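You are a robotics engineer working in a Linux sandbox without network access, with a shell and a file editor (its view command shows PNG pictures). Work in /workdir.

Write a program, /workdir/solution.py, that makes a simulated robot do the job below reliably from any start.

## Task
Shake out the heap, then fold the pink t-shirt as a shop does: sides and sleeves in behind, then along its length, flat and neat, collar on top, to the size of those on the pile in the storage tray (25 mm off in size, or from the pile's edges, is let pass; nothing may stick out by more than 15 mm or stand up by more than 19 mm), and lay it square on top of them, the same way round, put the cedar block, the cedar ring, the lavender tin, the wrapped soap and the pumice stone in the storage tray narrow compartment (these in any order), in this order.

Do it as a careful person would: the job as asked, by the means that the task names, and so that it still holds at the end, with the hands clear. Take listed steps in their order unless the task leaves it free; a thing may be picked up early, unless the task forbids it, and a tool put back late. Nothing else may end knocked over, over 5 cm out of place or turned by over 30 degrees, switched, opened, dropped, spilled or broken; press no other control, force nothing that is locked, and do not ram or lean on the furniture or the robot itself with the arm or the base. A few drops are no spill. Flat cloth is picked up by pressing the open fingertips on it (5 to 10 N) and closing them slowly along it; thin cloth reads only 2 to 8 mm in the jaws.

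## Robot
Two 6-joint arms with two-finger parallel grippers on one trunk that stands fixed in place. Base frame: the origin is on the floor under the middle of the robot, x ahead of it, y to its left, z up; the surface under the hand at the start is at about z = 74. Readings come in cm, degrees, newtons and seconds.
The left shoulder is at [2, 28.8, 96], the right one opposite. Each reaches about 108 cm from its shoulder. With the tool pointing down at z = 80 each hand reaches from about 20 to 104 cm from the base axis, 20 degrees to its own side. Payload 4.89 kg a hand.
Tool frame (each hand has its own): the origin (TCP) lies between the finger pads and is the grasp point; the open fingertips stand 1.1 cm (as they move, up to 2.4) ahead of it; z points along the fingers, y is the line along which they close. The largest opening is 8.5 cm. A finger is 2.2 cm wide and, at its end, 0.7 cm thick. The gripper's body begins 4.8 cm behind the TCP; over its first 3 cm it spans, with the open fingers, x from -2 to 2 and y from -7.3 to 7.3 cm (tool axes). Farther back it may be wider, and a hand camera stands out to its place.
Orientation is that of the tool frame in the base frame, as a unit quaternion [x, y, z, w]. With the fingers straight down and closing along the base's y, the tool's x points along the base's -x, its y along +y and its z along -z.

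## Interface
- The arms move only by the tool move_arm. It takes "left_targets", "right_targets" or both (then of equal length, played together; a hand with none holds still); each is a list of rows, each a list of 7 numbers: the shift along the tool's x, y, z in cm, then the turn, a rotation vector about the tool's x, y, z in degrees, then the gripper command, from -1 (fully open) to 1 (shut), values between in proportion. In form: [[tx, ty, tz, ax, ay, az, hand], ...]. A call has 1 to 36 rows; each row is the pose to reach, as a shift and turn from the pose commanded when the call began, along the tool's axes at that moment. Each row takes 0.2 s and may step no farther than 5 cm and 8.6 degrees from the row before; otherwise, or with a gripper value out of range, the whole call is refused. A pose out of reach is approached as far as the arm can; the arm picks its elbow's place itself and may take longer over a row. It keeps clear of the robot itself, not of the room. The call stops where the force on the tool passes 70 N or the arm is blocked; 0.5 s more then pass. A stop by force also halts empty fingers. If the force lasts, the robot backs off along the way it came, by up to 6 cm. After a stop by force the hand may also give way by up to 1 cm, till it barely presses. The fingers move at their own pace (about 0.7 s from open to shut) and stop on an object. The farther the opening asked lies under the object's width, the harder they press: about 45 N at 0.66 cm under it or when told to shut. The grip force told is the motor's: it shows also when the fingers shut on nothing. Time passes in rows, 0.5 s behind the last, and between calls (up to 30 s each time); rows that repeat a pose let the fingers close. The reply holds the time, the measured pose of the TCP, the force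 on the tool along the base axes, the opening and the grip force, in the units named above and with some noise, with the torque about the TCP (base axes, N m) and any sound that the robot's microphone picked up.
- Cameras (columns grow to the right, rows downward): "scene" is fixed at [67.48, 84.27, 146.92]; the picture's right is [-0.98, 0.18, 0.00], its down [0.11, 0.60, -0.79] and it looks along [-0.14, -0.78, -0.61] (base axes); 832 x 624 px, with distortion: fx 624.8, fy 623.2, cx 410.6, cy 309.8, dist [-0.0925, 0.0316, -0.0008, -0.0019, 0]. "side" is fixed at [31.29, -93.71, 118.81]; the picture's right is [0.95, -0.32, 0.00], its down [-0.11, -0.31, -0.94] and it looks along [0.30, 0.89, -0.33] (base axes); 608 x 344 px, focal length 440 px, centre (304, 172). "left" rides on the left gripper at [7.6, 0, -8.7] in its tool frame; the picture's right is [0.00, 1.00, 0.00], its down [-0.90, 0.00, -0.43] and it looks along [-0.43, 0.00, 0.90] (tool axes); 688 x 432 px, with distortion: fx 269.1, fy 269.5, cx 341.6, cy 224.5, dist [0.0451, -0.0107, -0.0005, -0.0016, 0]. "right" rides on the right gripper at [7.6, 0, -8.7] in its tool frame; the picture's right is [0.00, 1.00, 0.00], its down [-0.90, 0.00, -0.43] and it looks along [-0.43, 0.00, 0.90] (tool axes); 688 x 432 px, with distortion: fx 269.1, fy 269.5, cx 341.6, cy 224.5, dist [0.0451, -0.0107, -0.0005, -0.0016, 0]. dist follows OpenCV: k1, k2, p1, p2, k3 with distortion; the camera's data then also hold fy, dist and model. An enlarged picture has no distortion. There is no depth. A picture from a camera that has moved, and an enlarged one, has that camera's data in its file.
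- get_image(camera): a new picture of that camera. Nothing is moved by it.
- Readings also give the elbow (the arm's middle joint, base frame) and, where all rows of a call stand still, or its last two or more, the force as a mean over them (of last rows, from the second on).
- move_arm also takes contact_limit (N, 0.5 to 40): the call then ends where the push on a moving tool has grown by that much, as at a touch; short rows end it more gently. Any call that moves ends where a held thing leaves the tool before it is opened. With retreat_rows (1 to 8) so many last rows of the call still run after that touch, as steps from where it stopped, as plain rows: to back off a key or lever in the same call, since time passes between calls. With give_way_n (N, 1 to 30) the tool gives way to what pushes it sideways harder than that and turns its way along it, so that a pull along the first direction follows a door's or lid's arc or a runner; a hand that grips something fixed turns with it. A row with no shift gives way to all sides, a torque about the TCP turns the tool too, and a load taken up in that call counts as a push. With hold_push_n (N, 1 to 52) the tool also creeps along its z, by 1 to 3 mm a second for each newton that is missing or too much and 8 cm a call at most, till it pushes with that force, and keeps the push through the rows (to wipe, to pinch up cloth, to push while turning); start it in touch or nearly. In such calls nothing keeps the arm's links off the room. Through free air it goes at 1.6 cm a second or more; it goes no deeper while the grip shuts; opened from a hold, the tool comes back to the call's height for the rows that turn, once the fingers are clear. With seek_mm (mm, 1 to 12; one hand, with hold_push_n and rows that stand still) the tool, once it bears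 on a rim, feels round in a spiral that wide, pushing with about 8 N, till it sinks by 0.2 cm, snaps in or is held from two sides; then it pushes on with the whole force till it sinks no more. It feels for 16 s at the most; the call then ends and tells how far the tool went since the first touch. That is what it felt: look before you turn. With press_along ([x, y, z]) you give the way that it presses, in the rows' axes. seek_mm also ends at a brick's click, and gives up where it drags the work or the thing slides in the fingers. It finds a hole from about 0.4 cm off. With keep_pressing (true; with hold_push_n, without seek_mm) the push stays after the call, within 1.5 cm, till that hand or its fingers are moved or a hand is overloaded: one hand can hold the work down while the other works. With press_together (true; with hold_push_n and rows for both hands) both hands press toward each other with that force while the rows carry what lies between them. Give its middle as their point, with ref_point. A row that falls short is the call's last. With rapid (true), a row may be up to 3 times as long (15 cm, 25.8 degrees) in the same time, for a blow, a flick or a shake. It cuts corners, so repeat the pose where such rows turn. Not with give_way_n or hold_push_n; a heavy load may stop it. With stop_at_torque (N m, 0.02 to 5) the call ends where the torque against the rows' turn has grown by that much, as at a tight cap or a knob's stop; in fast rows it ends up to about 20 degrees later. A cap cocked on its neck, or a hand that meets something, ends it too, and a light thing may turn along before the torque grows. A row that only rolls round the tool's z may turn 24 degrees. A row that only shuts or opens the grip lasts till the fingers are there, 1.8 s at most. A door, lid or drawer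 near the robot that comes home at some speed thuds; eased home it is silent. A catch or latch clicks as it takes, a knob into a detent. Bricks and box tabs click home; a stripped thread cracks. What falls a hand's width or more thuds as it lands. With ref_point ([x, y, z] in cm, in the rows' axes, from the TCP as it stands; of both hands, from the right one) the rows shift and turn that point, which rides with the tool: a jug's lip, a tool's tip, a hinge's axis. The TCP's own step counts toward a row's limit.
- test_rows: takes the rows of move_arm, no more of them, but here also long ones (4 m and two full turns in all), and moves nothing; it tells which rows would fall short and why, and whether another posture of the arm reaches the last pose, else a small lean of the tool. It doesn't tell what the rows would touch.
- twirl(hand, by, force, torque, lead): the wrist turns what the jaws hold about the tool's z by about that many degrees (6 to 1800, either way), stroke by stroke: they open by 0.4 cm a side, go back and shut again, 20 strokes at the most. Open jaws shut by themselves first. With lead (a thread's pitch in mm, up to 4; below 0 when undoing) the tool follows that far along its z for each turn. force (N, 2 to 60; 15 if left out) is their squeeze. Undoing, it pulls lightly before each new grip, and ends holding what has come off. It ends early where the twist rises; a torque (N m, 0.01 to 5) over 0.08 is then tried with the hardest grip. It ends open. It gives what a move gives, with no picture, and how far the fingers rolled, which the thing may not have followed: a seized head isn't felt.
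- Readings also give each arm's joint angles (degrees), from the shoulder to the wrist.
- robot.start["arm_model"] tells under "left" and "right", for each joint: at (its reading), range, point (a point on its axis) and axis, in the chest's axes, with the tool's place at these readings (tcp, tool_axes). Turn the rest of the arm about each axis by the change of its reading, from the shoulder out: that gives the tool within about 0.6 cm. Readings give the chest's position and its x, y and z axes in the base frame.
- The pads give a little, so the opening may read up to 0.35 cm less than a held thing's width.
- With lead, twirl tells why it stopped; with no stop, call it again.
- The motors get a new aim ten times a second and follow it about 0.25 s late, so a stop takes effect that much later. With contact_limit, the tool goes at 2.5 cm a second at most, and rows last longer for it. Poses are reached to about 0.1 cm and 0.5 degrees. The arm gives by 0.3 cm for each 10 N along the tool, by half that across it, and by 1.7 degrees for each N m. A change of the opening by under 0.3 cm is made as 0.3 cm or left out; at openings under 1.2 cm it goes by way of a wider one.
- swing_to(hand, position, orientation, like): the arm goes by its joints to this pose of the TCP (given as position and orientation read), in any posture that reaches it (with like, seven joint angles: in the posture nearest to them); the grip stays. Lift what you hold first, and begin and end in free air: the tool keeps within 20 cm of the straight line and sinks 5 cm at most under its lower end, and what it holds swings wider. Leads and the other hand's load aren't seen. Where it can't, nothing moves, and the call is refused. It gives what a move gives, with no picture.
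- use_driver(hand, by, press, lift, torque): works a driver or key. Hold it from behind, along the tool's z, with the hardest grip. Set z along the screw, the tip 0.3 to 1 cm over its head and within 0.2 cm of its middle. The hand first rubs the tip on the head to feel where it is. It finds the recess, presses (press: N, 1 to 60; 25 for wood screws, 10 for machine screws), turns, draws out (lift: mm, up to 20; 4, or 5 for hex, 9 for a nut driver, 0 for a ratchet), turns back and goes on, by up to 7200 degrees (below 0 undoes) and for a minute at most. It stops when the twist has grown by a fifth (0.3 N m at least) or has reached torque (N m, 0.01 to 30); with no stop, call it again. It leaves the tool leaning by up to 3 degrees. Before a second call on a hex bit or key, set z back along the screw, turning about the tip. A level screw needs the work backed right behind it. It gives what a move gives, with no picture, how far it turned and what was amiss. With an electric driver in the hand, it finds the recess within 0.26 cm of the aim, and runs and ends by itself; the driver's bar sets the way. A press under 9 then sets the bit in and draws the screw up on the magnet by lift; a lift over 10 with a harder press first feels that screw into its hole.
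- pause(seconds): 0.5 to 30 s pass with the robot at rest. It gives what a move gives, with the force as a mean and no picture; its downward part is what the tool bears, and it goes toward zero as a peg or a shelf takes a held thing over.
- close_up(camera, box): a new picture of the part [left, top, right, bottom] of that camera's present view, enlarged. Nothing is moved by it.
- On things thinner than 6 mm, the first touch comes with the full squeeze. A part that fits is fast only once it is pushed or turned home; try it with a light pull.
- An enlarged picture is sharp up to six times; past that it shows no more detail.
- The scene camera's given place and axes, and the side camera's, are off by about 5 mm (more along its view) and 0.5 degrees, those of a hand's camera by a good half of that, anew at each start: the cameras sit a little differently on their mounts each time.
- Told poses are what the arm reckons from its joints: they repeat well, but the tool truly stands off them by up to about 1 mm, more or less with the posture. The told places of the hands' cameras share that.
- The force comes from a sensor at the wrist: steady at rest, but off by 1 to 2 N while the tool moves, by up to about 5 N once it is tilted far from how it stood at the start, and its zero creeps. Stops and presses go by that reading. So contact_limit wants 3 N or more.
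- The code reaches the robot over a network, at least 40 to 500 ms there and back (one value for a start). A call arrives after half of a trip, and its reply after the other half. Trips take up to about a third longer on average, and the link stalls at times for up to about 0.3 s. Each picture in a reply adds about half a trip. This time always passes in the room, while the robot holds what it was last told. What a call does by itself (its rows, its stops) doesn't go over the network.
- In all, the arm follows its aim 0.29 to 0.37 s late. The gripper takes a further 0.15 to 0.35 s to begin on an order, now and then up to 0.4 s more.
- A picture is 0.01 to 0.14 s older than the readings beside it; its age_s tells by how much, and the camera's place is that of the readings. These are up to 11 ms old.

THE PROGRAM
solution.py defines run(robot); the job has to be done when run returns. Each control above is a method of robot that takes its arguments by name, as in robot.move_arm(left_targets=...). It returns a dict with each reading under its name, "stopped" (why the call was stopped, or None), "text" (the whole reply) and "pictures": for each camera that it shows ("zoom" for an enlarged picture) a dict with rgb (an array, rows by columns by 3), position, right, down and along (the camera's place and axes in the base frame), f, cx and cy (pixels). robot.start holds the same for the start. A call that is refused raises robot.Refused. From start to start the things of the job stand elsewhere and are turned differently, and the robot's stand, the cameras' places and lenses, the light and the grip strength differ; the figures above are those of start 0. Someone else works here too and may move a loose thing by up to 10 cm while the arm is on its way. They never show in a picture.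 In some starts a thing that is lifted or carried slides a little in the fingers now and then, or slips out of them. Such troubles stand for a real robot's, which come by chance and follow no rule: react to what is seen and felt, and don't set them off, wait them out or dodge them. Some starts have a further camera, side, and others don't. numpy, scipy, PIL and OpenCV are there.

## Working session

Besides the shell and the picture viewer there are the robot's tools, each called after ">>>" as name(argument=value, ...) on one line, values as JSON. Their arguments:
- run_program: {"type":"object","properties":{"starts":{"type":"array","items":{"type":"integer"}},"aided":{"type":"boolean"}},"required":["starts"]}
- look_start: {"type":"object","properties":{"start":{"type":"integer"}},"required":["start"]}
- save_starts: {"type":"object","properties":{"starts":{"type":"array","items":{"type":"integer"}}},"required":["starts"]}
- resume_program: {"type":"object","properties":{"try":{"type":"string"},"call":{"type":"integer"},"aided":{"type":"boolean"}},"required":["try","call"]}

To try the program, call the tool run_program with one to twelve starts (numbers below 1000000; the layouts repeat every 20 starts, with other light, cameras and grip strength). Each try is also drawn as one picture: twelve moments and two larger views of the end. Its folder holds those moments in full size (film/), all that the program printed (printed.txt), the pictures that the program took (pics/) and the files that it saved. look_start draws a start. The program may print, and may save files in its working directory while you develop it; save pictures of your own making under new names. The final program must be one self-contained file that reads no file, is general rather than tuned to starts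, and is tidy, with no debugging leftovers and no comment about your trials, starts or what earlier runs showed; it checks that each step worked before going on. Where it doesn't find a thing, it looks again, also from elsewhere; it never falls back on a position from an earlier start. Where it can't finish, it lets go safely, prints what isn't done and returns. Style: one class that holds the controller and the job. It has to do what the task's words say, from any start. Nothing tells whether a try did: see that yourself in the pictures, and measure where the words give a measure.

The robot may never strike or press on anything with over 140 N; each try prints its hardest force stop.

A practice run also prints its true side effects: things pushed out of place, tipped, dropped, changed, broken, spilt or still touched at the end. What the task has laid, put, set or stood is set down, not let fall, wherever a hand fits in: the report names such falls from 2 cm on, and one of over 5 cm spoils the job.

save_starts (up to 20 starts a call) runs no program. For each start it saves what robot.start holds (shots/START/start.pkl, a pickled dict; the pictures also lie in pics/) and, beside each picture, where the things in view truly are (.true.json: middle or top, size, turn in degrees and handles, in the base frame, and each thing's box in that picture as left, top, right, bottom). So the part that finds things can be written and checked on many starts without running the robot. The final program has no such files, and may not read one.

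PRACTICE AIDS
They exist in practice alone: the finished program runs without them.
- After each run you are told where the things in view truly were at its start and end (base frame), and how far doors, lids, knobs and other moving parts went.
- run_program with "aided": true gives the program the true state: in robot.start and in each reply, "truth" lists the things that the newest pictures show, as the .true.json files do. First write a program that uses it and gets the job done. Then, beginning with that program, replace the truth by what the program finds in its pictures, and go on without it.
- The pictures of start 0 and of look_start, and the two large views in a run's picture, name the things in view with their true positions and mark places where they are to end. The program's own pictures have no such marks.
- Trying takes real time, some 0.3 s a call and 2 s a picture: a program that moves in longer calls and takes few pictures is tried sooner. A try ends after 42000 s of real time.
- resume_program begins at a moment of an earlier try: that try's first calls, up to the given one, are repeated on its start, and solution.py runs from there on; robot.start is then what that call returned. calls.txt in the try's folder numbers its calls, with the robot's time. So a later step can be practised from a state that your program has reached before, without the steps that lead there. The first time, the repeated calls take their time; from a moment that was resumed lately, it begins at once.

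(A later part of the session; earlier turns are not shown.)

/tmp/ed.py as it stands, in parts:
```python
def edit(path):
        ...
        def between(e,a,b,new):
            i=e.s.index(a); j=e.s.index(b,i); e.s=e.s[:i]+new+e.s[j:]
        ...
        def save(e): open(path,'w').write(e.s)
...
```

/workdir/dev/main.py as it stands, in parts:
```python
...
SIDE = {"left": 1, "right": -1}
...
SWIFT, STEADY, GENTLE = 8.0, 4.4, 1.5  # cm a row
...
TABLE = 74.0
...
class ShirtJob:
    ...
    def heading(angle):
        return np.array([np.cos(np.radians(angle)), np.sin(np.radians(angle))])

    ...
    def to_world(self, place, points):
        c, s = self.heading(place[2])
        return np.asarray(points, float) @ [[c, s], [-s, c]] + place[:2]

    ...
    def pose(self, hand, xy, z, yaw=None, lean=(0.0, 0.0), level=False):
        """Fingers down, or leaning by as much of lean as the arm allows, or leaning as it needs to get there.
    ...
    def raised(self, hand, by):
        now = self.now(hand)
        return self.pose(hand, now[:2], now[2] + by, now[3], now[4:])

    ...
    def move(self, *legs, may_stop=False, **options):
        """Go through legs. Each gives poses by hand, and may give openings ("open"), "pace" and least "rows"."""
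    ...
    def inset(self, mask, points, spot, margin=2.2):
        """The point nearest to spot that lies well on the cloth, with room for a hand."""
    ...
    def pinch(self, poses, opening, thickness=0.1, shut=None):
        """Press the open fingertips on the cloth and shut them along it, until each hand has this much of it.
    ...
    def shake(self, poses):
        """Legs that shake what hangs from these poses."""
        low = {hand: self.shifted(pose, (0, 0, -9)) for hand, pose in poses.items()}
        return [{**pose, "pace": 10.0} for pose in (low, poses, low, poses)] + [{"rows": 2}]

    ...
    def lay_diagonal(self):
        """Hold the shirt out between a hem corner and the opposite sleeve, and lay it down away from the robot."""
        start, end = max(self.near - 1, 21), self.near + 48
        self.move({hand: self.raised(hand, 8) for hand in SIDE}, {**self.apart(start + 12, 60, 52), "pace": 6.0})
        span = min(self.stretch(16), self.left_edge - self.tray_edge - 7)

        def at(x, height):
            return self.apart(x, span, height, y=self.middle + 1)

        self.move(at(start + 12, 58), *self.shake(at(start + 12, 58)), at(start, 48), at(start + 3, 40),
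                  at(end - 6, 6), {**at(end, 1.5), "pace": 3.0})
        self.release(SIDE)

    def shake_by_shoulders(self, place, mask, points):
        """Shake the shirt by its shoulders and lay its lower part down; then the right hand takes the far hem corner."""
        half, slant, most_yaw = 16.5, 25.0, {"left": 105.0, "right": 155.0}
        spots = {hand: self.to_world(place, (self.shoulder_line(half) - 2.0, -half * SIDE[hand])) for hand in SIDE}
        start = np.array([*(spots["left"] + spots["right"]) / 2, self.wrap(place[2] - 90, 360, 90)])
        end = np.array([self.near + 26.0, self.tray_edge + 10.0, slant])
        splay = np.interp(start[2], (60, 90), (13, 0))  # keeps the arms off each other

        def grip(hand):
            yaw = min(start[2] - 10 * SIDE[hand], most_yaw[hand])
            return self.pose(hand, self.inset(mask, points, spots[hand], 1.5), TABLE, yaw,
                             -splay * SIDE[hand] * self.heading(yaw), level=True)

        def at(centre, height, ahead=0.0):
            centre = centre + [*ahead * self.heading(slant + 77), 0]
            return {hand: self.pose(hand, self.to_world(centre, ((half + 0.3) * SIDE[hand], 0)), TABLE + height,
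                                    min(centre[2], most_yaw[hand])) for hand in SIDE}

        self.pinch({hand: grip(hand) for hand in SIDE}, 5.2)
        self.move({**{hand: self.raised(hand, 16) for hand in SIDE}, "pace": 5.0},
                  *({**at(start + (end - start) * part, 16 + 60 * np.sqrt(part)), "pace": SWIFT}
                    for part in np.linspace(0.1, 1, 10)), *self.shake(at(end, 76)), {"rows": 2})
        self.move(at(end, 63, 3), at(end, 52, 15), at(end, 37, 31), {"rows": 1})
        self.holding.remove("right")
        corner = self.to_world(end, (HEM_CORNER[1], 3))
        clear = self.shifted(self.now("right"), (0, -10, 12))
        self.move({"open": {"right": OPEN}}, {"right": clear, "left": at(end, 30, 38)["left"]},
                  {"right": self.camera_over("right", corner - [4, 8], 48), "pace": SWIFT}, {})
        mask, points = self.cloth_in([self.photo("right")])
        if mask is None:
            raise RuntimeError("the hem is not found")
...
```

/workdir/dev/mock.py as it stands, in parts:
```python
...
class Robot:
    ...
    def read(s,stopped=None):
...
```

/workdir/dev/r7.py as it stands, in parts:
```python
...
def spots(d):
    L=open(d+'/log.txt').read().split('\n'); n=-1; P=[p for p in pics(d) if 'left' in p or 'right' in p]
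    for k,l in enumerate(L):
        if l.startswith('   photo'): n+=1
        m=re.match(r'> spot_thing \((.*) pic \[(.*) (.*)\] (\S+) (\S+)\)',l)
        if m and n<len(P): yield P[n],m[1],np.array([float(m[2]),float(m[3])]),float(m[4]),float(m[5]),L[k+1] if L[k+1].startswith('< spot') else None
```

```bash
cd /workdir; cat dev/wrap.py; echo ------; cat dev/x6.py; echo ------; cat dev/dry2.py; echo -----; cat dev/mock.py; echo ----
```

```text
# ======================================================================= development only
import time, json, traceback, builtins
_log = open("log.txt", "w")
_T0 = time.time()


def print(*a):
    builtins.print(*a, file=_log, flush=True)


def fmt(v):
        if "rgb" in v:
            return "pic"
        return "{" + " ".join(f"{k}:{fmt(x)}" for k, x in v.items() if k not in ("rgb", "tones")) [:200] + "}"
    if isinstance(v, (list, tuple)):
        return "(" + " ".join(map(fmt, v)) + ")"
    if isinstance(v, np.ndarray):
        return "[" + " ".join(f"{x:.1f}" for x in v.ravel()) + "]" if v.size < 10 and v.dtype.kind in 'fi' else f"<{v.shape}>"
    if isinstance(v, (float, np.floating)):
        return f"{v:.3f}" if abs(v) < 0.3 else f"{v:.1f}"
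    return str(v)


STARTS = np.array([[54.5, 13.38, 108.55], [61.09, 15.64, 110.04], [55.78, 5.69, 103.56], [57.25, 19.49, 106.69], [62.82, 15.59, 102.21], [54.45, 13.5, 106.48], [52.14, 20.66, 108.48], [55.82, 4.96, 106.48], [55.04, 10.57, 108.28], [55.0, 11.04, 104.44], [53.74, 16.17, 108.2], [55.04, 10.64, 108.45], [55.9, 4.27, 102.39], [55.35, 8.63, 102.94], [54.61, 12.3, 102.64], [56.49, 21.81, 109.39], [63.46, 25.85, 111.45], [55.75, 5.6, 106.07], [59.71, 21.68, 111.01], [56.08, 0.16, 107.53]])


class Dev(ShirtJob):
    def __init__(self, robot):
        super().__init__(robot)
        self.layout = int(np.linalg.norm(STARTS - robot.start["left_position"], axis=1).argmin())
        self.mock = robot.start.get("mock")
        self.calls = 0
        self.T = None

    def send(self, tracks, options):
        super().send(tracks, options)
        self.calls += 1
        L = self.readings
        print(f"   {time.time()-_T0:.0f}s c{L['clock']:.1f} #{self.robot.n if self.mock else self.calls} n{len(next(iter(tracks.values())))} {fmt(options) if options else ''} {(L['stopped'] or '')[:70]}",
              *[f"| {h[0]} {fmt(self.now(h))} e{np.linalg.norm(self.now(h)[:3]-tracks[h][-1][:3]):.1f} F{fmt(np.array(L[h+'_wrist_force']))} w{L[h+'_gripper_width']} g{L[h+'_grip_force']:.0f}" for h in tracks],
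              [l for l in L.get("text", "").split("\n") if "ound" in l] or "")
        self.note(L)

    def note(self, L):
        for t in L.get("truth") or []:
            if t["name"] == "pink t-shirt" and t != self.T:
                self.T = t
                print("        T", fmt([np.array(p) for p in t["own_corners"] + [t["neck"]]]), {k: v for k, v in t.items() if k not in ("own_corners", "neck", "name", "box", "corners")})

    def photo(self, hand):
        L = self.robot.get_image(camera=hand)
        self.calls += 1
        self.note(L)
        self.things = {t["name"]: t for t in L.get("truth") or []}
        print(f"   photo #{self.calls} {hand}")
        return dict(self.develop(L["pictures"][hand]), shut=hand in self.holding)

    def enlarged(self, *a):
        self.calls += 1
        return super().enlarged(*a)

    def snap(self, *cams):
        for c in cams:
            if not self.mock:
                try:
                    self.note(self.robot.get_image(camera=c))
                    self.calls += 1
                    if c in SIDE:
                        print(f"   photo #{self.calls} snap")
                except Exception:
                    pass

    def mock_flat(self, s=-1):
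        c = self.robot.c
        c.x = np.c_[max(self.near + 5, 26) + 21 + s * -c.uv[:, 0], self.middle + s * (c.uv[:, 1] - 33), 74.3 + 0 * c.uv[:, 0]]
        c.v[:] = 0

    def check(self, name):
        pass

    def front_is_up(self, *a):
        return True if self.mock else super().front_is_up(*a)


def traced(name):
    inner = getattr(Dev, name)
    static = isinstance(ShirtJob.__dict__.get(name), staticmethod)

    def outer(self, *a, **k):
        if name != "fit_part":
            print(f"> {name}", fmt(a), fmt(k) if k else "")
        self.check(name)
        out = inner(*a, **k) if static else inner(self, *a, **k)
        if out is not None:
            print(f"< {name}", fmt(out), fmt(self.tub) if name == "read_tub" else "")
        if name.startswith("match_"):
            print("   area", a[0].sum() / 16)
        return out
    setattr(Dev, name, outer)


for _n in """survey find_tray find_tub read_tub move_tub view_cloth pinch release let_go grab_heap heap_top take_lowest stretch lay_diagonal lay_flat
 match_diagonal match_flat neckline grab_tip smooth_collar hang fold_first_side fold_second_side fit_part end_of measure_folded fold_hem measure_fold lay_on_pile spot_thing carry_thing stow""".split():
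    if hasattr(Dev, _n):
        traced(_n)


def run(robot):
    job = Job(robot)
    try:
        job.run()
    except Exception as e:
        print(traceback.format_exc())
        builtins.print("EXC", repr(e)[:150])
    builtins.print(f"layout {job.layout} clock {job.readings['clock']:.0f} real {time.time()-_T0:.0f}")

------


class Enough(Exception):
    pass


class Job(Dev):
    filming = False
    flips = 0

    def check(self, name):
        if not self.mock and name in ("take_lowest", "lay_flat") and time.time() - _T0 > (6600 if name == "take_lowest" else 8000):
            raise Enough(name)

    def lay_diagonal(self):
        super().lay_diagonal()
        if self.mock:
            self.mock_flat(1)

    def lay_flat(self, *a):
        super().lay_flat(*a)
        if self.mock:
            self.mock_flat(1)

    def front_is_up(self, *a):
        self.flips += 1
        return self.flips > 1 if self.mock else ShirtJob.front_is_up(self, *a)

    def move(self, *legs, **k):
        out = super().move(*legs, **k)
        if self.holding and self.filming:
            self.snap("scene")
        return out

    def view_cloth(self):
        out = super().view_cloth()
        self.snap("scene")
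        return out

    def measure_folded(self, guess, length):
        mask, points, _ = self.view_cloth()
        place, size = self.measure_fold(guess, points[mask])
        _, edges = self.long_edges(place, points[mask])
        print("   widths", np.round(edges[1] - edges[-1], 1)[::2])
        if abs(size[0] - length) > 6 and not self.mock:
            raise RuntimeError("length")
        return place, size, mask, points

    def look(self, end):
        self.snap("left", "right", "scene", "side")

    def let_down(self, end, length, half):
        kind = {1: 0, 15: 1, 2: 2, 19: 3, 16: 0, 9: 1}.get(self.layout, self.layout % 4)
        print("   variant", kind)
        if kind == 1:
            self.holding.clear()
            self.move({**self.abreast(end, 9.5 - length, half, PILE_TOP + 2.0, -10), "open": dict.fromkeys(SIDE, 6.0), "rows": 4},
                      {**self.abreast(end, 9.5 - length, half, PILE_TOP + 1.0, -15), "pace": 0.5},
                      {**self.abreast(end, -length - 3, half, PILE_TOP + 1.0, -15), "pace": GENTLE},
                      self.abreast(end, -length - 3, half, PILE_TOP + 12, -15))
        else:
            self.release(SIDE, 4.0)
            self.look(end)
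            self.smooth_collar(end, length, half - (2 if kind == 3 else 0), {0: 1.7, 2: 2.3, 3: 1.5}[kind])
        self.look(end)
        self.smooth_collar(end, length, half + 0.7, 1.3, -10)
        self.look(end)

    def stereo(self, xy, size, z):
        for dy in (-5, 5):
            self.travel(right=self.camera_over("right", xy[:2] + [0, dy], 52, back=9.5))
            self.enlarged("right", self.photo("right"), self.to_world(xy, self.corners(size)), z)

    def run(self):
        self.survey()
        print(self.near, self.far, self.left_edge, fmt(self.pile), fmt(self.pile_size), fmt(self.tray))
        self.clear_tub()
        self.filming = True
        builtins.print("shirt", self.do_shirt())
        self.filming = False
        self.stereo(self.pile, (44, 36), PILE_TOP + 2)
        self.snap("scene", "side")
        if not self.mock:
            builtins.print("missing", self.do_things())
        self.travel(right=self.rest("right"))
        self.move_tub(self.tub_home)
        self.travel(left=self.rest("left"))
------
"""kinematic dry run of the shake-out and side folds for all layouts with nominal geometry"""
import sys; sys.path.insert(0,'/workdir/dev')
src=open('/workdir/dev/dry.py').read().split('\nfor i in map')[0]; exec(src)
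S=main.SIDE
class D2(Dry):
    def __init__(s,i):
        super().__init__(i); s.tub=np.array([s.far-12.1,s.middle-14,180.]); s.t=0; s.leans={}; s.xmin=99
    def send(s,tracks,options):
        super().send(tracks,options); s.t+=.5+.2*len(next(iter(tracks.values())))
        n=s.out[-1][0]
        for h in tracks:
            s.xmin=min(s.xmin,tracks[h][:,0].min())
            if h in s.holding: s.leans[n]=max(s.leans.get(n,0),np.linalg.norm(tracks[h][:,4:6],axis=1).max().round())
    def stretch(s,most): return 73. if most>10 else 59.
    def cloth_in(s,*a):
        n=[f.name for f in traceback.extract_stack()][-2]
        if n=='take_lowest':
            h=[h for h in S if h in s.holding][0]; o=main.OTHER[h]; way=s.heading(s.P[o][3]); d=s.D if s.P[h][2]>100 else 33
            s.tips.append((s.P[h][:2]-d*way-[s.near,s.tray_edge]).round().astype(int).tolist())
            return s.shape(np.array([*(s.P[h][:2]-d*way),s.P[o][3]]),[(0,0),(8,-8),(40,-8),(40,8),(8,8)])
        return s.shape(np.array([s.near+26.,s.tray_edge+10,25.]),[(-23,4),(23,4),(23,40),(-23,40)])
def view(J): J.travel(**{h:J.camera_over(h,(J.near+30,J.middle+27*S[h]),54) for h in S})
for i in map(int,sys.argv[1:]) if len(sys.argv)>1 else range(20):
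    J=D2(i); J.tips=[]; full=J.shape(np.array([J.near,J.middle,0.]),[(-5,-45),(70,-45),(70,45),(-5,45)])
    for first,D in (('right',40),('left',30)):
        J.D=D; view(J); J.travel(**{first:J.pose(first,(J.near+25,J.middle-10),84),main.OTHER[first]:J.rest(main.OTHER[first])}); J.holding={first}
        J.take_lowest(J.take_lowest(J.take_lowest(first,True))); J.lay_diagonal()
    t0=J.t
    for nape,yaw in (((18,18),132),((24,19),141),((27,25),119),((26,-24),-126),((29,-28),-123),((22,-22),-135)):
        view(J); p=np.array([J.near+nape[0],J.middle+nape[1],yaw],float); p[:2]=J.to_world(p,(-65.1,0))
        J.shake_by_shoulders(p,*full); J.lay_flat(0.)
    view(J); y=J.apart(0,0,0)['left'][1]; p=np.array([max(J.near+5,26)+18,y-30.5,90.])
    J.pinch_line(*J.far_line(*full,p,0,20.5)); J.lay_flat(); view(J); J.fold_first_side(*J.far_line(*full,p,0,14.3))
    print(i,TT[i],'t %.0f'%(t0/2),'xmin %.0f'%J.xmin,J.tips,{k[:9]:int(v) for k,v in J.leans.items() if v>45})
    seen=set()
    for n,(g,w),bad,_ in J.out:
        if (g<4 or bad) and (n,bad[:4],g<4) not in seen: print('     ',n,'%.1f'%g,w,bad); seen.add((n,bad[:4],g<4))
-----
import sys,pickle,os,numpy as np,cv2
from scipy.spatial.transform import Rotation as Rot
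from scipy.spatial import Delaunay
from scipy.sparse import csr_matrix,csgraph
sys.path.insert(0,'/workdir/dev')
from kin import ik,gap
from truth import truth
from vis import project
HALF=[(23.5,0),(23.8,39.7),(28.8,38.3),(36,50.3),(28.4,57.3),(21,61.4),(9.3,65.1),(7.5,66.7),(4,65.4),(0,65.1)]
TABLE=[(23,55),(18,60),(28,50),(28,60),(28,50),(23,55),(28,60),(23,45),(28,50),(28,60),(23,55),(23,60),(28,50),(23,50),(23,65),(28,65),(23,65),(23,55),(28,60),(23,45)]
class Cloth:
    def __init__(s,c,rng):
        O=np.array(HALF+[(-x,y) for x,y in HALF[-2::-1]],float); P=[]
        for a,b in zip(O,np.roll(O,-1,0)):
            n=max(1,round(np.linalg.norm(b-a)/3)); P+=[a+(b-a)*i/n for i in range(n)]
        Of=O.astype('f4')
        P+=[(x+1.5*(j%2),y) for j,y in enumerate(np.arange(0,75,2.6)) for x in np.arange(-45,45,3) if cv2.pointPolygonTest(Of,(float(x+1.5*(j%2)),float(y)),True)>1.6]
        s.uv=U=np.array(P,float); T=Delaunay(U).simplices
        s.T=T=np.array([t for t in T if cv2.pointPolygonTest(Of,tuple(map(float,U[t].mean(0))),True)>.2])
        E={}
        for t in T:
            for i in range(3): E.setdefault(tuple(sorted((t[i],t[(i+1)%3]))),[]).append(t[(i+2)%3])
        e=np.array(list(E)); bnd=np.array([v for v in E.values() if len(v)==2]); s.E=np.vstack([e,bnd]); s.k=np.r_[np.ones(len(e)),np.full(len(bnd),.02)]
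        s.L=np.linalg.norm(U[s.E[:,0]]-U[s.E[:,1]],axis=1); n=len(U); m=len(s.E)
        s.A=csr_matrix((np.r_[np.ones(m),-np.ones(m)],(np.r_[np.arange(m),np.arange(m)],s.E.T.ravel())),(m,n)); s.At=s.A.T.tocsr()
        D=np.linalg.norm(U[:,None]-U[None],axis=2); s.G=csgraph.shortest_path(csr_matrix(np.where(D<8,D,0)))
        s.own=[np.argmin(np.linalg.norm(U-q,axis=1)) for q in[(-24,0),(24,0),(-HALF[3][0],HALF[3][1]),HALF[3],HALF[-1]]]
        X=U-U.mean(0)
        for i in range(7):
            a=rng.uniform(0,6.3); d=np.array([np.cos(a),np.sin(a)]); t=X@d; k=np.quantile(t,.65); X=X-2*np.maximum(t-k,0)[:,None]*d
        s.x=np.c_[X-X.mean(0)+c[:2],74.3+rng.uniform(0,2,n)]; s.v=np.zeros((n,3)); s.pin={}; s.lay=rng.uniform(0,.05,n)
    def step(s,poses,dt,box):
        if not s.pin and np.abs(s.v).max()<1: return
        s.v[:,2]-=981*dt; s.v*=1-2.0*dt; y=s.x+s.v*dt
        tg=[(i,poses[h][0]+o@poses[h][1].T) for h,(i,o) in s.pin.items()]
        for i,t in tg:
            d=y-t[0]; r=np.linalg.norm(d,axis=1)+1e-9; y-=d*(np.maximum(r-s.G[i[0]]-1,0)/r)[:,None]
        on=(s.x[:,0]>box[0])&(s.x[:,1]<box[1])&(s.x[:,2]>73)
        for it in range(10):
            d=s.A@y; r=np.sqrt((d*d).sum(1))+1e-9; y-=s.At@(d*(s.k*(1-s.L/r)*.25)[:,None])
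            for i,t in tg: y[i]=t
        pen=np.where(on,np.maximum(np.where((np.abs(y[:,:2]-s.pile)<[18,14]).all(1),78.6,74.3)-y[:,2],0),0); y[:,2]+=pen
        m=y[:,:2]-s.x[:,:2]; r=np.linalg.norm(m,axis=1)+1e-9; y[:,:2]-=m*np.minimum(1,.8*pen/r)[:,None]
        s.v=(y-s.x)/dt; s.x=y
def rect(c,size,yaw,z):
    a=np.radians(yaw); u=np.array([np.cos(a),np.sin(a)]); v=np.array([-u[1],u[0]])
    return np.array([[*(np.array(c[:2])+u*i*size[0]/2+v*j*size[1]/2),z] for i,j in((1,1),(1,-1),(-1,-1),(-1,1))])
class Robot:
    class Refused(Exception): pass
    def __init__(s,i,seed=0,out='/tmp/mock'):
        s.mock=True
        s.d=pickle.load(open(f'/workdir/shots/{i}/start.pkl','rb')); s.T=truth(i); s.t=0; s.out=out; os.makedirs(out,exist_ok=True); s.n=0
        s.P={h:(np.array(s.d[h+'_position']),Rot.from_quat(s.d[h+'_orientation']).as_matrix()) for h in('left','right')}; s.g={'left':-1,'right':-1}
        c=np.array(s.T['pink t-shirt']['centre']); s.c=Cloth(c,np.random.default_rng(seed+i))
        s.x0,s.y1=TABLE[i]; s.c.pile=np.array(s.T['folded pink t-shirt77']['centre'][:2]); t=s.T.get('clothes tub',dict(centre=[s.x0+40,s.y1-20],yaw=0)); s.tub=np.array([*t['centre'][:2],t['yaw']],float); s.tubhold=None
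        s.start=dict(s.d); s.start['mock']=True; s.start['truth']=s.truth(); s.warn=set(); s.frames=[]
    def truth(s):
        t=dict(s.T['pink t-shirt']); x=s.c.x; t.update(centre=x.mean(0).round(1).tolist(),own_corners=x[s.c.own[:4]].round(1).tolist(),neck=x[s.c.own[4]].round(1).tolist(),top_z=round(x[:,2].max(),1))
        return [t]+[v for k,v in s.T.items() if k!='pink t-shirt']
    def read(s,stopped=None):
        r={'clock':s.t,'stopped':stopped,'text':'','pictures':{},'truth':s.truth()}
        F={h:np.zeros(3) for h in s.P}
        if len(s.c.pin)==2:
            d=s.P['left'][0]-s.P['right'][0]; n=np.linalg.norm(d); f=max(0,n-s.c.G[np.ix_(s.c.pin['left'][0],s.c.pin['right'][0])].min())*1.5
            F['left']=-d/n*f; F['right']=d/n*f
        for h,(p,R) in s.P.items():
            q=ik(h,p,R)[0]
            r.update({h+'_position':p.round(2).tolist(),h+'_orientation':Rot.from_matrix(R).as_quat().tolist(),h+'_wrist_force':F[h].round(1).tolist(),h+'_torque':[0,0,0],h+'_gripper_width':round(max((1-s.g[h])*4.25,.5*(h in s.c.pin or (h=='left' and bool(s.tubhold)))),2),h+'_grip_force':40*(s.g[h]>.9),h+'_joint angles':[0]*7 if q is None else [*q[:2],0,*q[2:]]})
        return r
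    def move_arm(s,left_targets=None,right_targets=None,rapid=False,hold_push_n=None,contact_limit=None,**kw):
        tr={h:np.array(v,float) for h,v in(('left',left_targets),('right',right_targets)) if v is not None}; s.n+=1
        N={len(v) for v in tr.values()}; assert len(N)==1; N=N.pop(); assert 1<=N<=36
        P0=dict(s.P); k=3 if rapid else 1; seq={}
        for h,v in tr.items():
            assert v.shape[1]==7 and np.isfinite(v).all() and abs(v[:,6]).max()<=1
            w=np.vstack([np.zeros(7),v]); Rs=Rot.from_rotvec(w[:,3:6],degrees=True)
            assert np.linalg.norm(np.diff(w[:,:3],axis=0),axis=1).max()<=5*k,'step'
            assert np.degrees((Rs[:-1].inv()*Rs[1:]).magnitude()).max()<=8.6*k,'turn'
            seq[h]=[(P0[h][0]+P0[h][1]@a[:3],P0[h][1]@r) for a,r in zip(w,Rs.as_matrix())]
            if hold_push_n: seq[h]=[(p+R[:,2]*max(0,p[2]+2.5*R[2,2]-74),R) for p,R in seq[h]]
        for i in range(N+2):
            j=min(i,N-1)
            for f in np.arange(1,21)/20:
                if i<N:
                    for h in tr: s.P[h]=(seq[h][j][0]*(1-f)+seq[h][j+1][0]*f,seq[h][j+1][1])
                s.c.step(s.P,.01,(s.x0,s.y1))
            for h in tr:
                g=tr[h][j,6]
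                if g>.9>=s.g[h]:
                    o=(s.c.x-s.P[h][0])@s.P[h][1]; d=np.linalg.norm(o-[0,0,2],axis=1); idx=np.argsort(d)[:max(2,(d<2.0).sum())]
                    if not hold_push_n and h=='left' and 9<np.linalg.norm(s.P[h][0][:2]-s.tub[:2])<13.5 and s.P[h][0][2]<83:
                        s.tubhold=(s.P[h][0].copy(),s.P[h][1].copy(),s.tub.copy())
                    elif d[idx[0]]<3.5 or (s.P[h][0][2]<90 and np.hypot(*o[idx[0],:2])<3.5 and not hold_push_n): s.c.pin[h]=(idx,o[idx]*[1,0,0]+[0,0,1.5])
                if g<.7:
                    s.c.pin.pop(h,None)
                    if h=='left': s.tubhold=None
                if s.tubhold and h=='left':
                    p0,R0,t0=s.tubhold; dR=s.P[h][1]@R0.T; a=np.arctan2(dR[1,0],dR[0,0]); v=t0[:2]-p0[:2]
                    s.tub=np.array([*(s.P[h][0][:2]+[v[0]*np.cos(a)-v[1]*np.sin(a),v[0]*np.sin(a)+v[1]*np.cos(a)]),t0[2]+np.degrees(a)])
                s.g[h]=g
            if contact_limit and len(s.c.pin)==2 and np.linalg.norm(s.read()['left_wrist_force'])>contact_limit: s.t+=i*.2+.5; return s.read('contact')
            S={h:ik(h,*s.P[h]) for h in s.P}
            w=[f'{h} {S[h][2]} at {s.P[h][0].round()}' for h in S if S[h][2]]
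            if all(v[1] is not None for v in S.values()):
                g=gap(S['left'][1],S['right'][1])
                if g<3: w.append(f'arms gap {g:.1f}')
                for h in S:
                    if S[h][1][:,0].max()>s.x0+77: w.append(f'{h} wall')
            for x in w:
                key=(s.n,x[:9])
                if key not in s.warn: s.warn.add(key); print(f'   !! call {s.n} row {i}:',x)
        s.t+=N*.2+.5+4*bool(hold_push_n)
        s.frames.append(s.render(dict(position=np.array([0,25,190.]),right=np.array([0,-1.,0]),down=np.array([-.866,0,-.5]),along=np.array([.5,0,-.866]),f=200,cx=160,cy=130),(240,320),True))
        return s.read()
    def face_up(s):
        X=s.c.x[s.c.T]; U=s.c.uv[s.c.T]; n=np.cross(X[:,1]-X[:,0],X[:,2]-X[:,0])[:,2]; a=U[:,1]-U[:,0]; b=U[:,2]-U[:,0]; m=a[:,0]*b[:,1]-a[:,1]*b[:,0]
        return (n*m).sum()>0
    def pause(s,seconds):
        for i in range(int(seconds*100)): s.c.step(s.P,.01,(s.x0,s.y1))
        s.t+=seconds; return s.read()
    def render(s,c,shape,arms=False):
        im=np.full((*shape,3),(190,185,205),'u1'); T=s.T
        def poly(Q,col,fine=8):
            Q=np.vstack([np.linspace(a,b,fine,endpoint=False) for a,b in zip(Q,np.roll(Q,-1,0))]); u,v=project(c,Q); k=u>-9e3
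            if k.sum()>2: cv2.fillPoly(im,[(np.c_[u,v][k]*16).astype('i4')],col,shift=4)
        poly(rect((s.x0+40,s.y1-70),(80,140),0,74),(190,150,105),60)
        t=T['storage tray']; poly(rect(t['centre'],t['size'],t['yaw'],77),(200,195,188))
        t=T['folded pink t-shirt77']; poly(rect(t['centre'],t['size'],t['yaw'],78.4),(185,115,132))
        for z in np.arange(74,83.1,.5): poly(rect(s.tub,(23.2,29),s.tub[2],z),(205,200,190))
        u,v=project(c,s.c.x); Q=np.c_[u,v][s.c.T]; X=s.c.x[s.c.T]; n=np.cross(X[:,1]-X[:,0],X[:,2]-X[:,0]); n/=np.linalg.norm(n,axis=1)[:,None]+1e-9
        for i in np.argsort(-np.linalg.norm(X.mean(1)-c['position'],axis=1)):
            if Q[i].min()>-9e3:
                k=(.7+.3*abs(n[i,2]))*(1 if n[i]@c['along']<0 else .88); cv2.fillConvexPoly(im,(Q[i]*16).astype('i4'),(200*k,130*k,148*k),shift=4)
        if arms:
            for h in s.P:
                p=ik(h,*s.P[h])[1]
                if p is not None: u,v=project(c,p); cv2.polylines(im,[np.c_[u,v].astype('i4')],False,(0,0,0),2)
            cv2.putText(im,f'{s.n} {s.t:.0f}s',(3,14),0,.5,(0,0,0),1)
        return im
    def cam(s,camera):
        c=dict(s.d['pictures'][camera])
        if camera in s.P:
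            p,R=s.P[camera]; c.update(position=p+R@[7.6,0,-8.7],right=R[:,1],down=R@[-.9027,0,-.4303],along=R@[-.4303,0,.9027])
        return c
    def get_image(s,camera):
        c=s.cam(camera); c['rgb']=s.render(c,c['rgb'].shape[:2]); s.t+=.2
        if camera in s.P:
            cv2.fillPoly(c['rgb'],[np.array([[0,380],[150,330],[215,270],[240,272],[235,330],[190,432],[0,432]]),np.array([[688,380],[535,330],[470,270],[442,272],[447,330],[495,432],[688,432]])],(30,30,30))
        cv2.imwrite(f'{s.out}/{s.n:03}_{camera}.png',c['rgb'][:,:,::-1]); return {'pictures':{camera:c},'stopped':None}
    def close_up(s,camera,box):
        c=s.cam(camera); H,W=c['rgb'].shape[:2]; k=min(W/(box[2]-box[0]),W/(box[3]-box[1])); c.pop('dist',None); c.pop('fy',None)
        c.update(f=c['f']*k,cx=(c['cx']-box[0])*k,cy=(c['cy']-box[1])*k); c['rgb']=s.render(c,(int((box[3]-box[1])*k),int((box[2]-box[0])*k))); s.t+=.2
        return {'pictures':{'zoom':c},'stopped':None}
if __name__=='__main__':
    import runpy,shutil,traceback
    from vis import tile,save
    out=f'/tmp/mock{sys.argv[1]}'; shutil.rmtree(out,ignore_errors=True)
    r=Robot(int(sys.argv[1]),int(sys.argv[2]) if len(sys.argv)>2 else 0,out); os.chdir(out)
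    try: runpy.run_path('/workdir/solution.py')['run'](r)
    except Exception: traceback.print_exc()
    print('time',r.t); save('/workdir/dev/o.png',tile(r.frames[-48:],8,240)); pickle.dump(r.frames,open('frames.pkl','wb'))
----
```

```bash
cd /workdir; cat dev/ed.py; python3 - <<'E'
import sys; sys.path.insert(0,'dev')
s=open('dev/main.py').read()
s=s.replace('''        splay = np.interp(start[2], (60, 90), (13, 0))  # keeps the arms off each other
''','''        splay = {"left": 8.0, "right": -12.0} if start[2] < 75 else dict.fromkeys(SIDE, 0.0)  # keeps the arms apart
''')
s=s.replace('''                             -splay * SIDE[hand] * self.heading(yaw), level=True)''','''                             splay[hand] * self.heading(yaw), level=True)''')
s=s.replace('start, end = max(self.near - 1, 21), self.near + 48','start, end = max(self.near - 1, 21), max(self.near + 52, 72)')
open('dev/main.py','w').write(s)
E
time python3 dev/dry2.py 1 3 11 15 16 18
```

```text
def edit(path):
    class E:
        def __init__(e): e.s=open(path).read()
        def between(e,a,b,new):
            i=e.s.index(a); j=e.s.index(b,i); e.s=e.s[:i]+new+e.s[j:]
        def rep(e,a,b):
            assert e.s.count(a)==1,(e.s.count(a),a); e.s=e.s.replace(a,b)
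        def save(e): open(path,'w').write(e.s)
    return E()
1 (18, 60) t 59 xmin 21 [[26, 21], [26, 32], [29, 18], [26, 28], [35, 10], [26, 42]] {'take_lowe': 51, 'lay_flat': 46}
      pinch 1.1 l[51 51 76 32  7  4] r[26 29 76 52 -7 -9] 
      shake_by_shoulders 1.4 l[51 51 79 32  7  4] r[26 29 79 52 -7 -9] 
3 (28, 60) t 59 xmin 27 [[21, 25], [22, 32], [24, 22], [22, 28], [31, 14], [22, 42]] {'take_lowe': 52, 'shake_by_': 48, 'lay_flat': 56}
11 (23, 60) t 59 xmin 22 [[21, 26], [22, 32], [24, 23], [22, 28], [30, 15], [22, 42]] {'take_lowe': 51, 'lay_flat': 47}
      shake_by_shoulders 3.9 l[ 67  47 109  29   0   0] r[ 37  31 109  29   0   0] 
15 (28, 65) t 59 xmin 27 [[22, 21], [22, 32], [25, 18], [22, 28], [32, 11], [22, 42]] {'take_lowe': 52, 'lay_flat': 60}
      pinch 4.0 l[72 57 85 19  8  3] r[43 41 85 39  5  4] 
      shake_by_shoulders 1.7 l[ 72  53 109  29   0   0] r[ 42  37 109  29   7  10] 
16 (23, 65) t 59 xmin 22 [[22, 21], [22, 32], [25, 18], [22, 28], [32, 11], [22, 42]] {'take_lowe': 51, 'lay_flat': 51}
      pinch 3.4 l[56 54 81 32  7  4] r[32 32 81 52 -7 -9] 
      shake_by_shoulders 3.4 l[56 54 79 32  7  4] r[32 32 79 52 -7 -9] 
18 (28, 60) t 59 xmin 27 [[22, 22], [22, 32], [25, 19], [22, 28], [32, 12], [22, 42]] {'take_lowe': 52, 'shake_by_': 47, 'lay_flat': 58}
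      shake_by_shoulders 3.1 l[ 72  50 109  29   0   0] r[ 42  34 109  29   4   6] 
real	0m16.964s
user	0m16.303s
sys	0m0.584s
```

```bash
cd /workdir; python3 - <<'E'
import sys; sys.path.insert(0,'dev')
from ed import edit
e=edit('dev/main.py')
e.between('        def grip(hand):','        self.move(at(end, 63, 3)','''        def grip(hand):
            yaw = min(start[2] - 10 * SIDE[hand], most_yaw[hand])
            spot = self.inset(mask, points, spots[hand], 1.5)
            return self.pose(hand, spot, TABLE, yaw, splay[hand] * self.heading(yaw), level=True)

        def at(centre, height, ahead=0.0, lean=0.0):
            centre = centre + [*ahead * self.heading(slant + 77), 0]
            return {hand: self.pose(hand, self.to_world(centre, ((half + 0.3) * SIDE[hand], 0)), TABLE + height,
                                    min(centre[2], most_yaw[hand]), lean * splay[hand] * self.heading(centre[2]))
                    for hand in SIDE}

        self.pinch({hand: grip(hand) for hand in SIDE}, 5.2)
        self.move({**{hand: self.raised(hand, 16) for hand in SIDE}, "pace": 5.0},
                  *({**at(start + (end - start) * part, 16 + 60 * np.sqrt(part), lean=1 - part), "pace": SWIFT}
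                    for part in np.linspace(0.1, 1, 10)), *self.shake(at(end, 76)), {"rows": 2})
''')
e.save()
s=open('dev/dry2.py').read()
s=s.replace("np.array([J.near+nape[0],","np.array([max(J.near+52,72)-48+nape[0],")
open('dev/dry2.py','w').write(s)
E
time python3 dev/dry2.py
```

```text
0 (23, 55) t 59 xmin 22 [[21, 28], [22, 32], [24, 25], [22, 28], [30, 17], [22, 42]] {'take_lowe': 48, 'shake_by_': 47}
1 (18, 60) t 59 xmin 21 [[26, 21], [26, 32], [29, 18], [26, 28], [35, 10], [26, 42]] {'take_lowe': 51, 'lay_flat': 46}
2 (28, 50) t 59 xmin 27 [[21, 29], [22, 32], [23, 26], [22, 28], [30, 18], [22, 42]] {'take_lowe': 51, 'shake_by_': 57, 'lay_flat': 48}
3 (28, 60) t 59 xmin 27 [[21, 25], [22, 32], [24, 22], [22, 28], [31, 14], [22, 42]] {'take_lowe': 52, 'shake_by_': 48, 'lay_flat': 56}
4 (28, 50) t 59 xmin 27 [[21, 28], [22, 32], [23, 25], [22, 28], [30, 17], [22, 42]] {'take_lowe': 50, 'shake_by_': 57, 'lay_flat': 49}
5 (23, 55) t 59 xmin 22 [[21, 28], [22, 32], [23, 25], [22, 28], [30, 17], [22, 42]] {'take_lowe': 48, 'shake_by_': 46}
6 (28, 60) t 59 xmin 27 [[22, 23], [22, 32], [25, 20], [22, 28], [31, 12], [22, 42]] {'take_lowe': 52, 'shake_by_': 46, 'lay_flat': 57}
7 (23, 45) t 59 xmin 22 [[21, 28], [22, 32], [23, 25], [22, 28], [30, 17], [22, 42]] {'take_lowe': 49, 'shake_by_': 54}
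8 (28, 50) t 59 xmin 27 [[21, 28], [22, 32], [23, 25], [22, 28], [30, 17], [22, 42]] {'take_lowe': 48, 'shake_by_': 55, 'lay_flat': 50}
9 (28, 60) t 59 xmin 27 [[22, 24], [22, 32], [24, 21], [22, 28], [31, 14], [22, 42]] {'take_lowe': 52, 'shake_by_': 48, 'lay_flat': 56}
10 (23, 55) t 59 xmin 22 [[21, 28], [22, 32], [23, 25], [22, 28], [30, 17], [22, 42]] {'take_lowe': 48, 'shake_by_': 46}
11 (23, 60) t 59 xmin 22 [[21, 26], [22, 32], [24, 23], [22, 28], [30, 15], [22, 42]] {'take_lowe': 51, 'lay_flat': 47}
12 (28, 50) t 59 xmin 27 [[21, 27], [22, 32], [24, 24], [22, 28], [30, 16], [22, 42]] {'take_lowe': 47, 'shake_by_': 54, 'lay_flat': 51}
13 (23, 50) t 59 xmin 22 [[21, 27], [22, 32], [24, 24], [22, 28], [30, 16], [22, 42]] {'shake_by_': 50}
14 (23, 65) t 59 xmin 22 [[22, 21], [22, 32], [25, 18], [22, 28], [32, 11], [22, 42]] {'take_lowe': 51, 'lay_flat': 51}
      pinch 3.8 l[70 57 85 19  8  3] r[42 41 85 39  3  3] 
      shake_by_shoulders 3.3 l[70 57 91 19  8  3] r[42 41 91 39  4  6] 
15 (28, 65) t 59 xmin 27 [[22, 21], [22, 32], [25, 18], [22, 28], [32, 11], [22, 42]] {'take_lowe': 52, 'lay_flat': 60}
16 (23, 65) t 59 xmin 22 [[22, 21], [22, 32], [25, 18], [22, 28], [32, 11], [22, 42]] {'take_lowe': 51, 'lay_flat': 51}
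      pinch 3.8 l[70 57 85 19  8  3] r[42 41 85 39  3  3] 
      shake_by_shoulders 3.3 l[70 57 91 19  8  3] r[42 41 91 39  4  6] 
17 (23, 55) t 59 xmin 22 [[21, 28], [22, 32], [23, 25], [22, 28], [30, 17], [22, 42]] {'take_lowe': 48, 'shake_by_': 46}
18 (28, 60) t 59 xmin 27 [[22, 22], [22, 32], [25, 19], [22, 28], [32, 12], [22, 42]] {'take_lowe': 52, 'shake_by_': 47, 'lay_flat': 58}
19 (23, 45) t 59 xmin 22 [[21, 27], [22, 32], [24, 24], [22, 28], [30, 16], [22, 42]] {'take_lowe': 48, 'shake_by_': 52}
real	0m47.935s
user	0m47.420s
sys	0m0.672s
```

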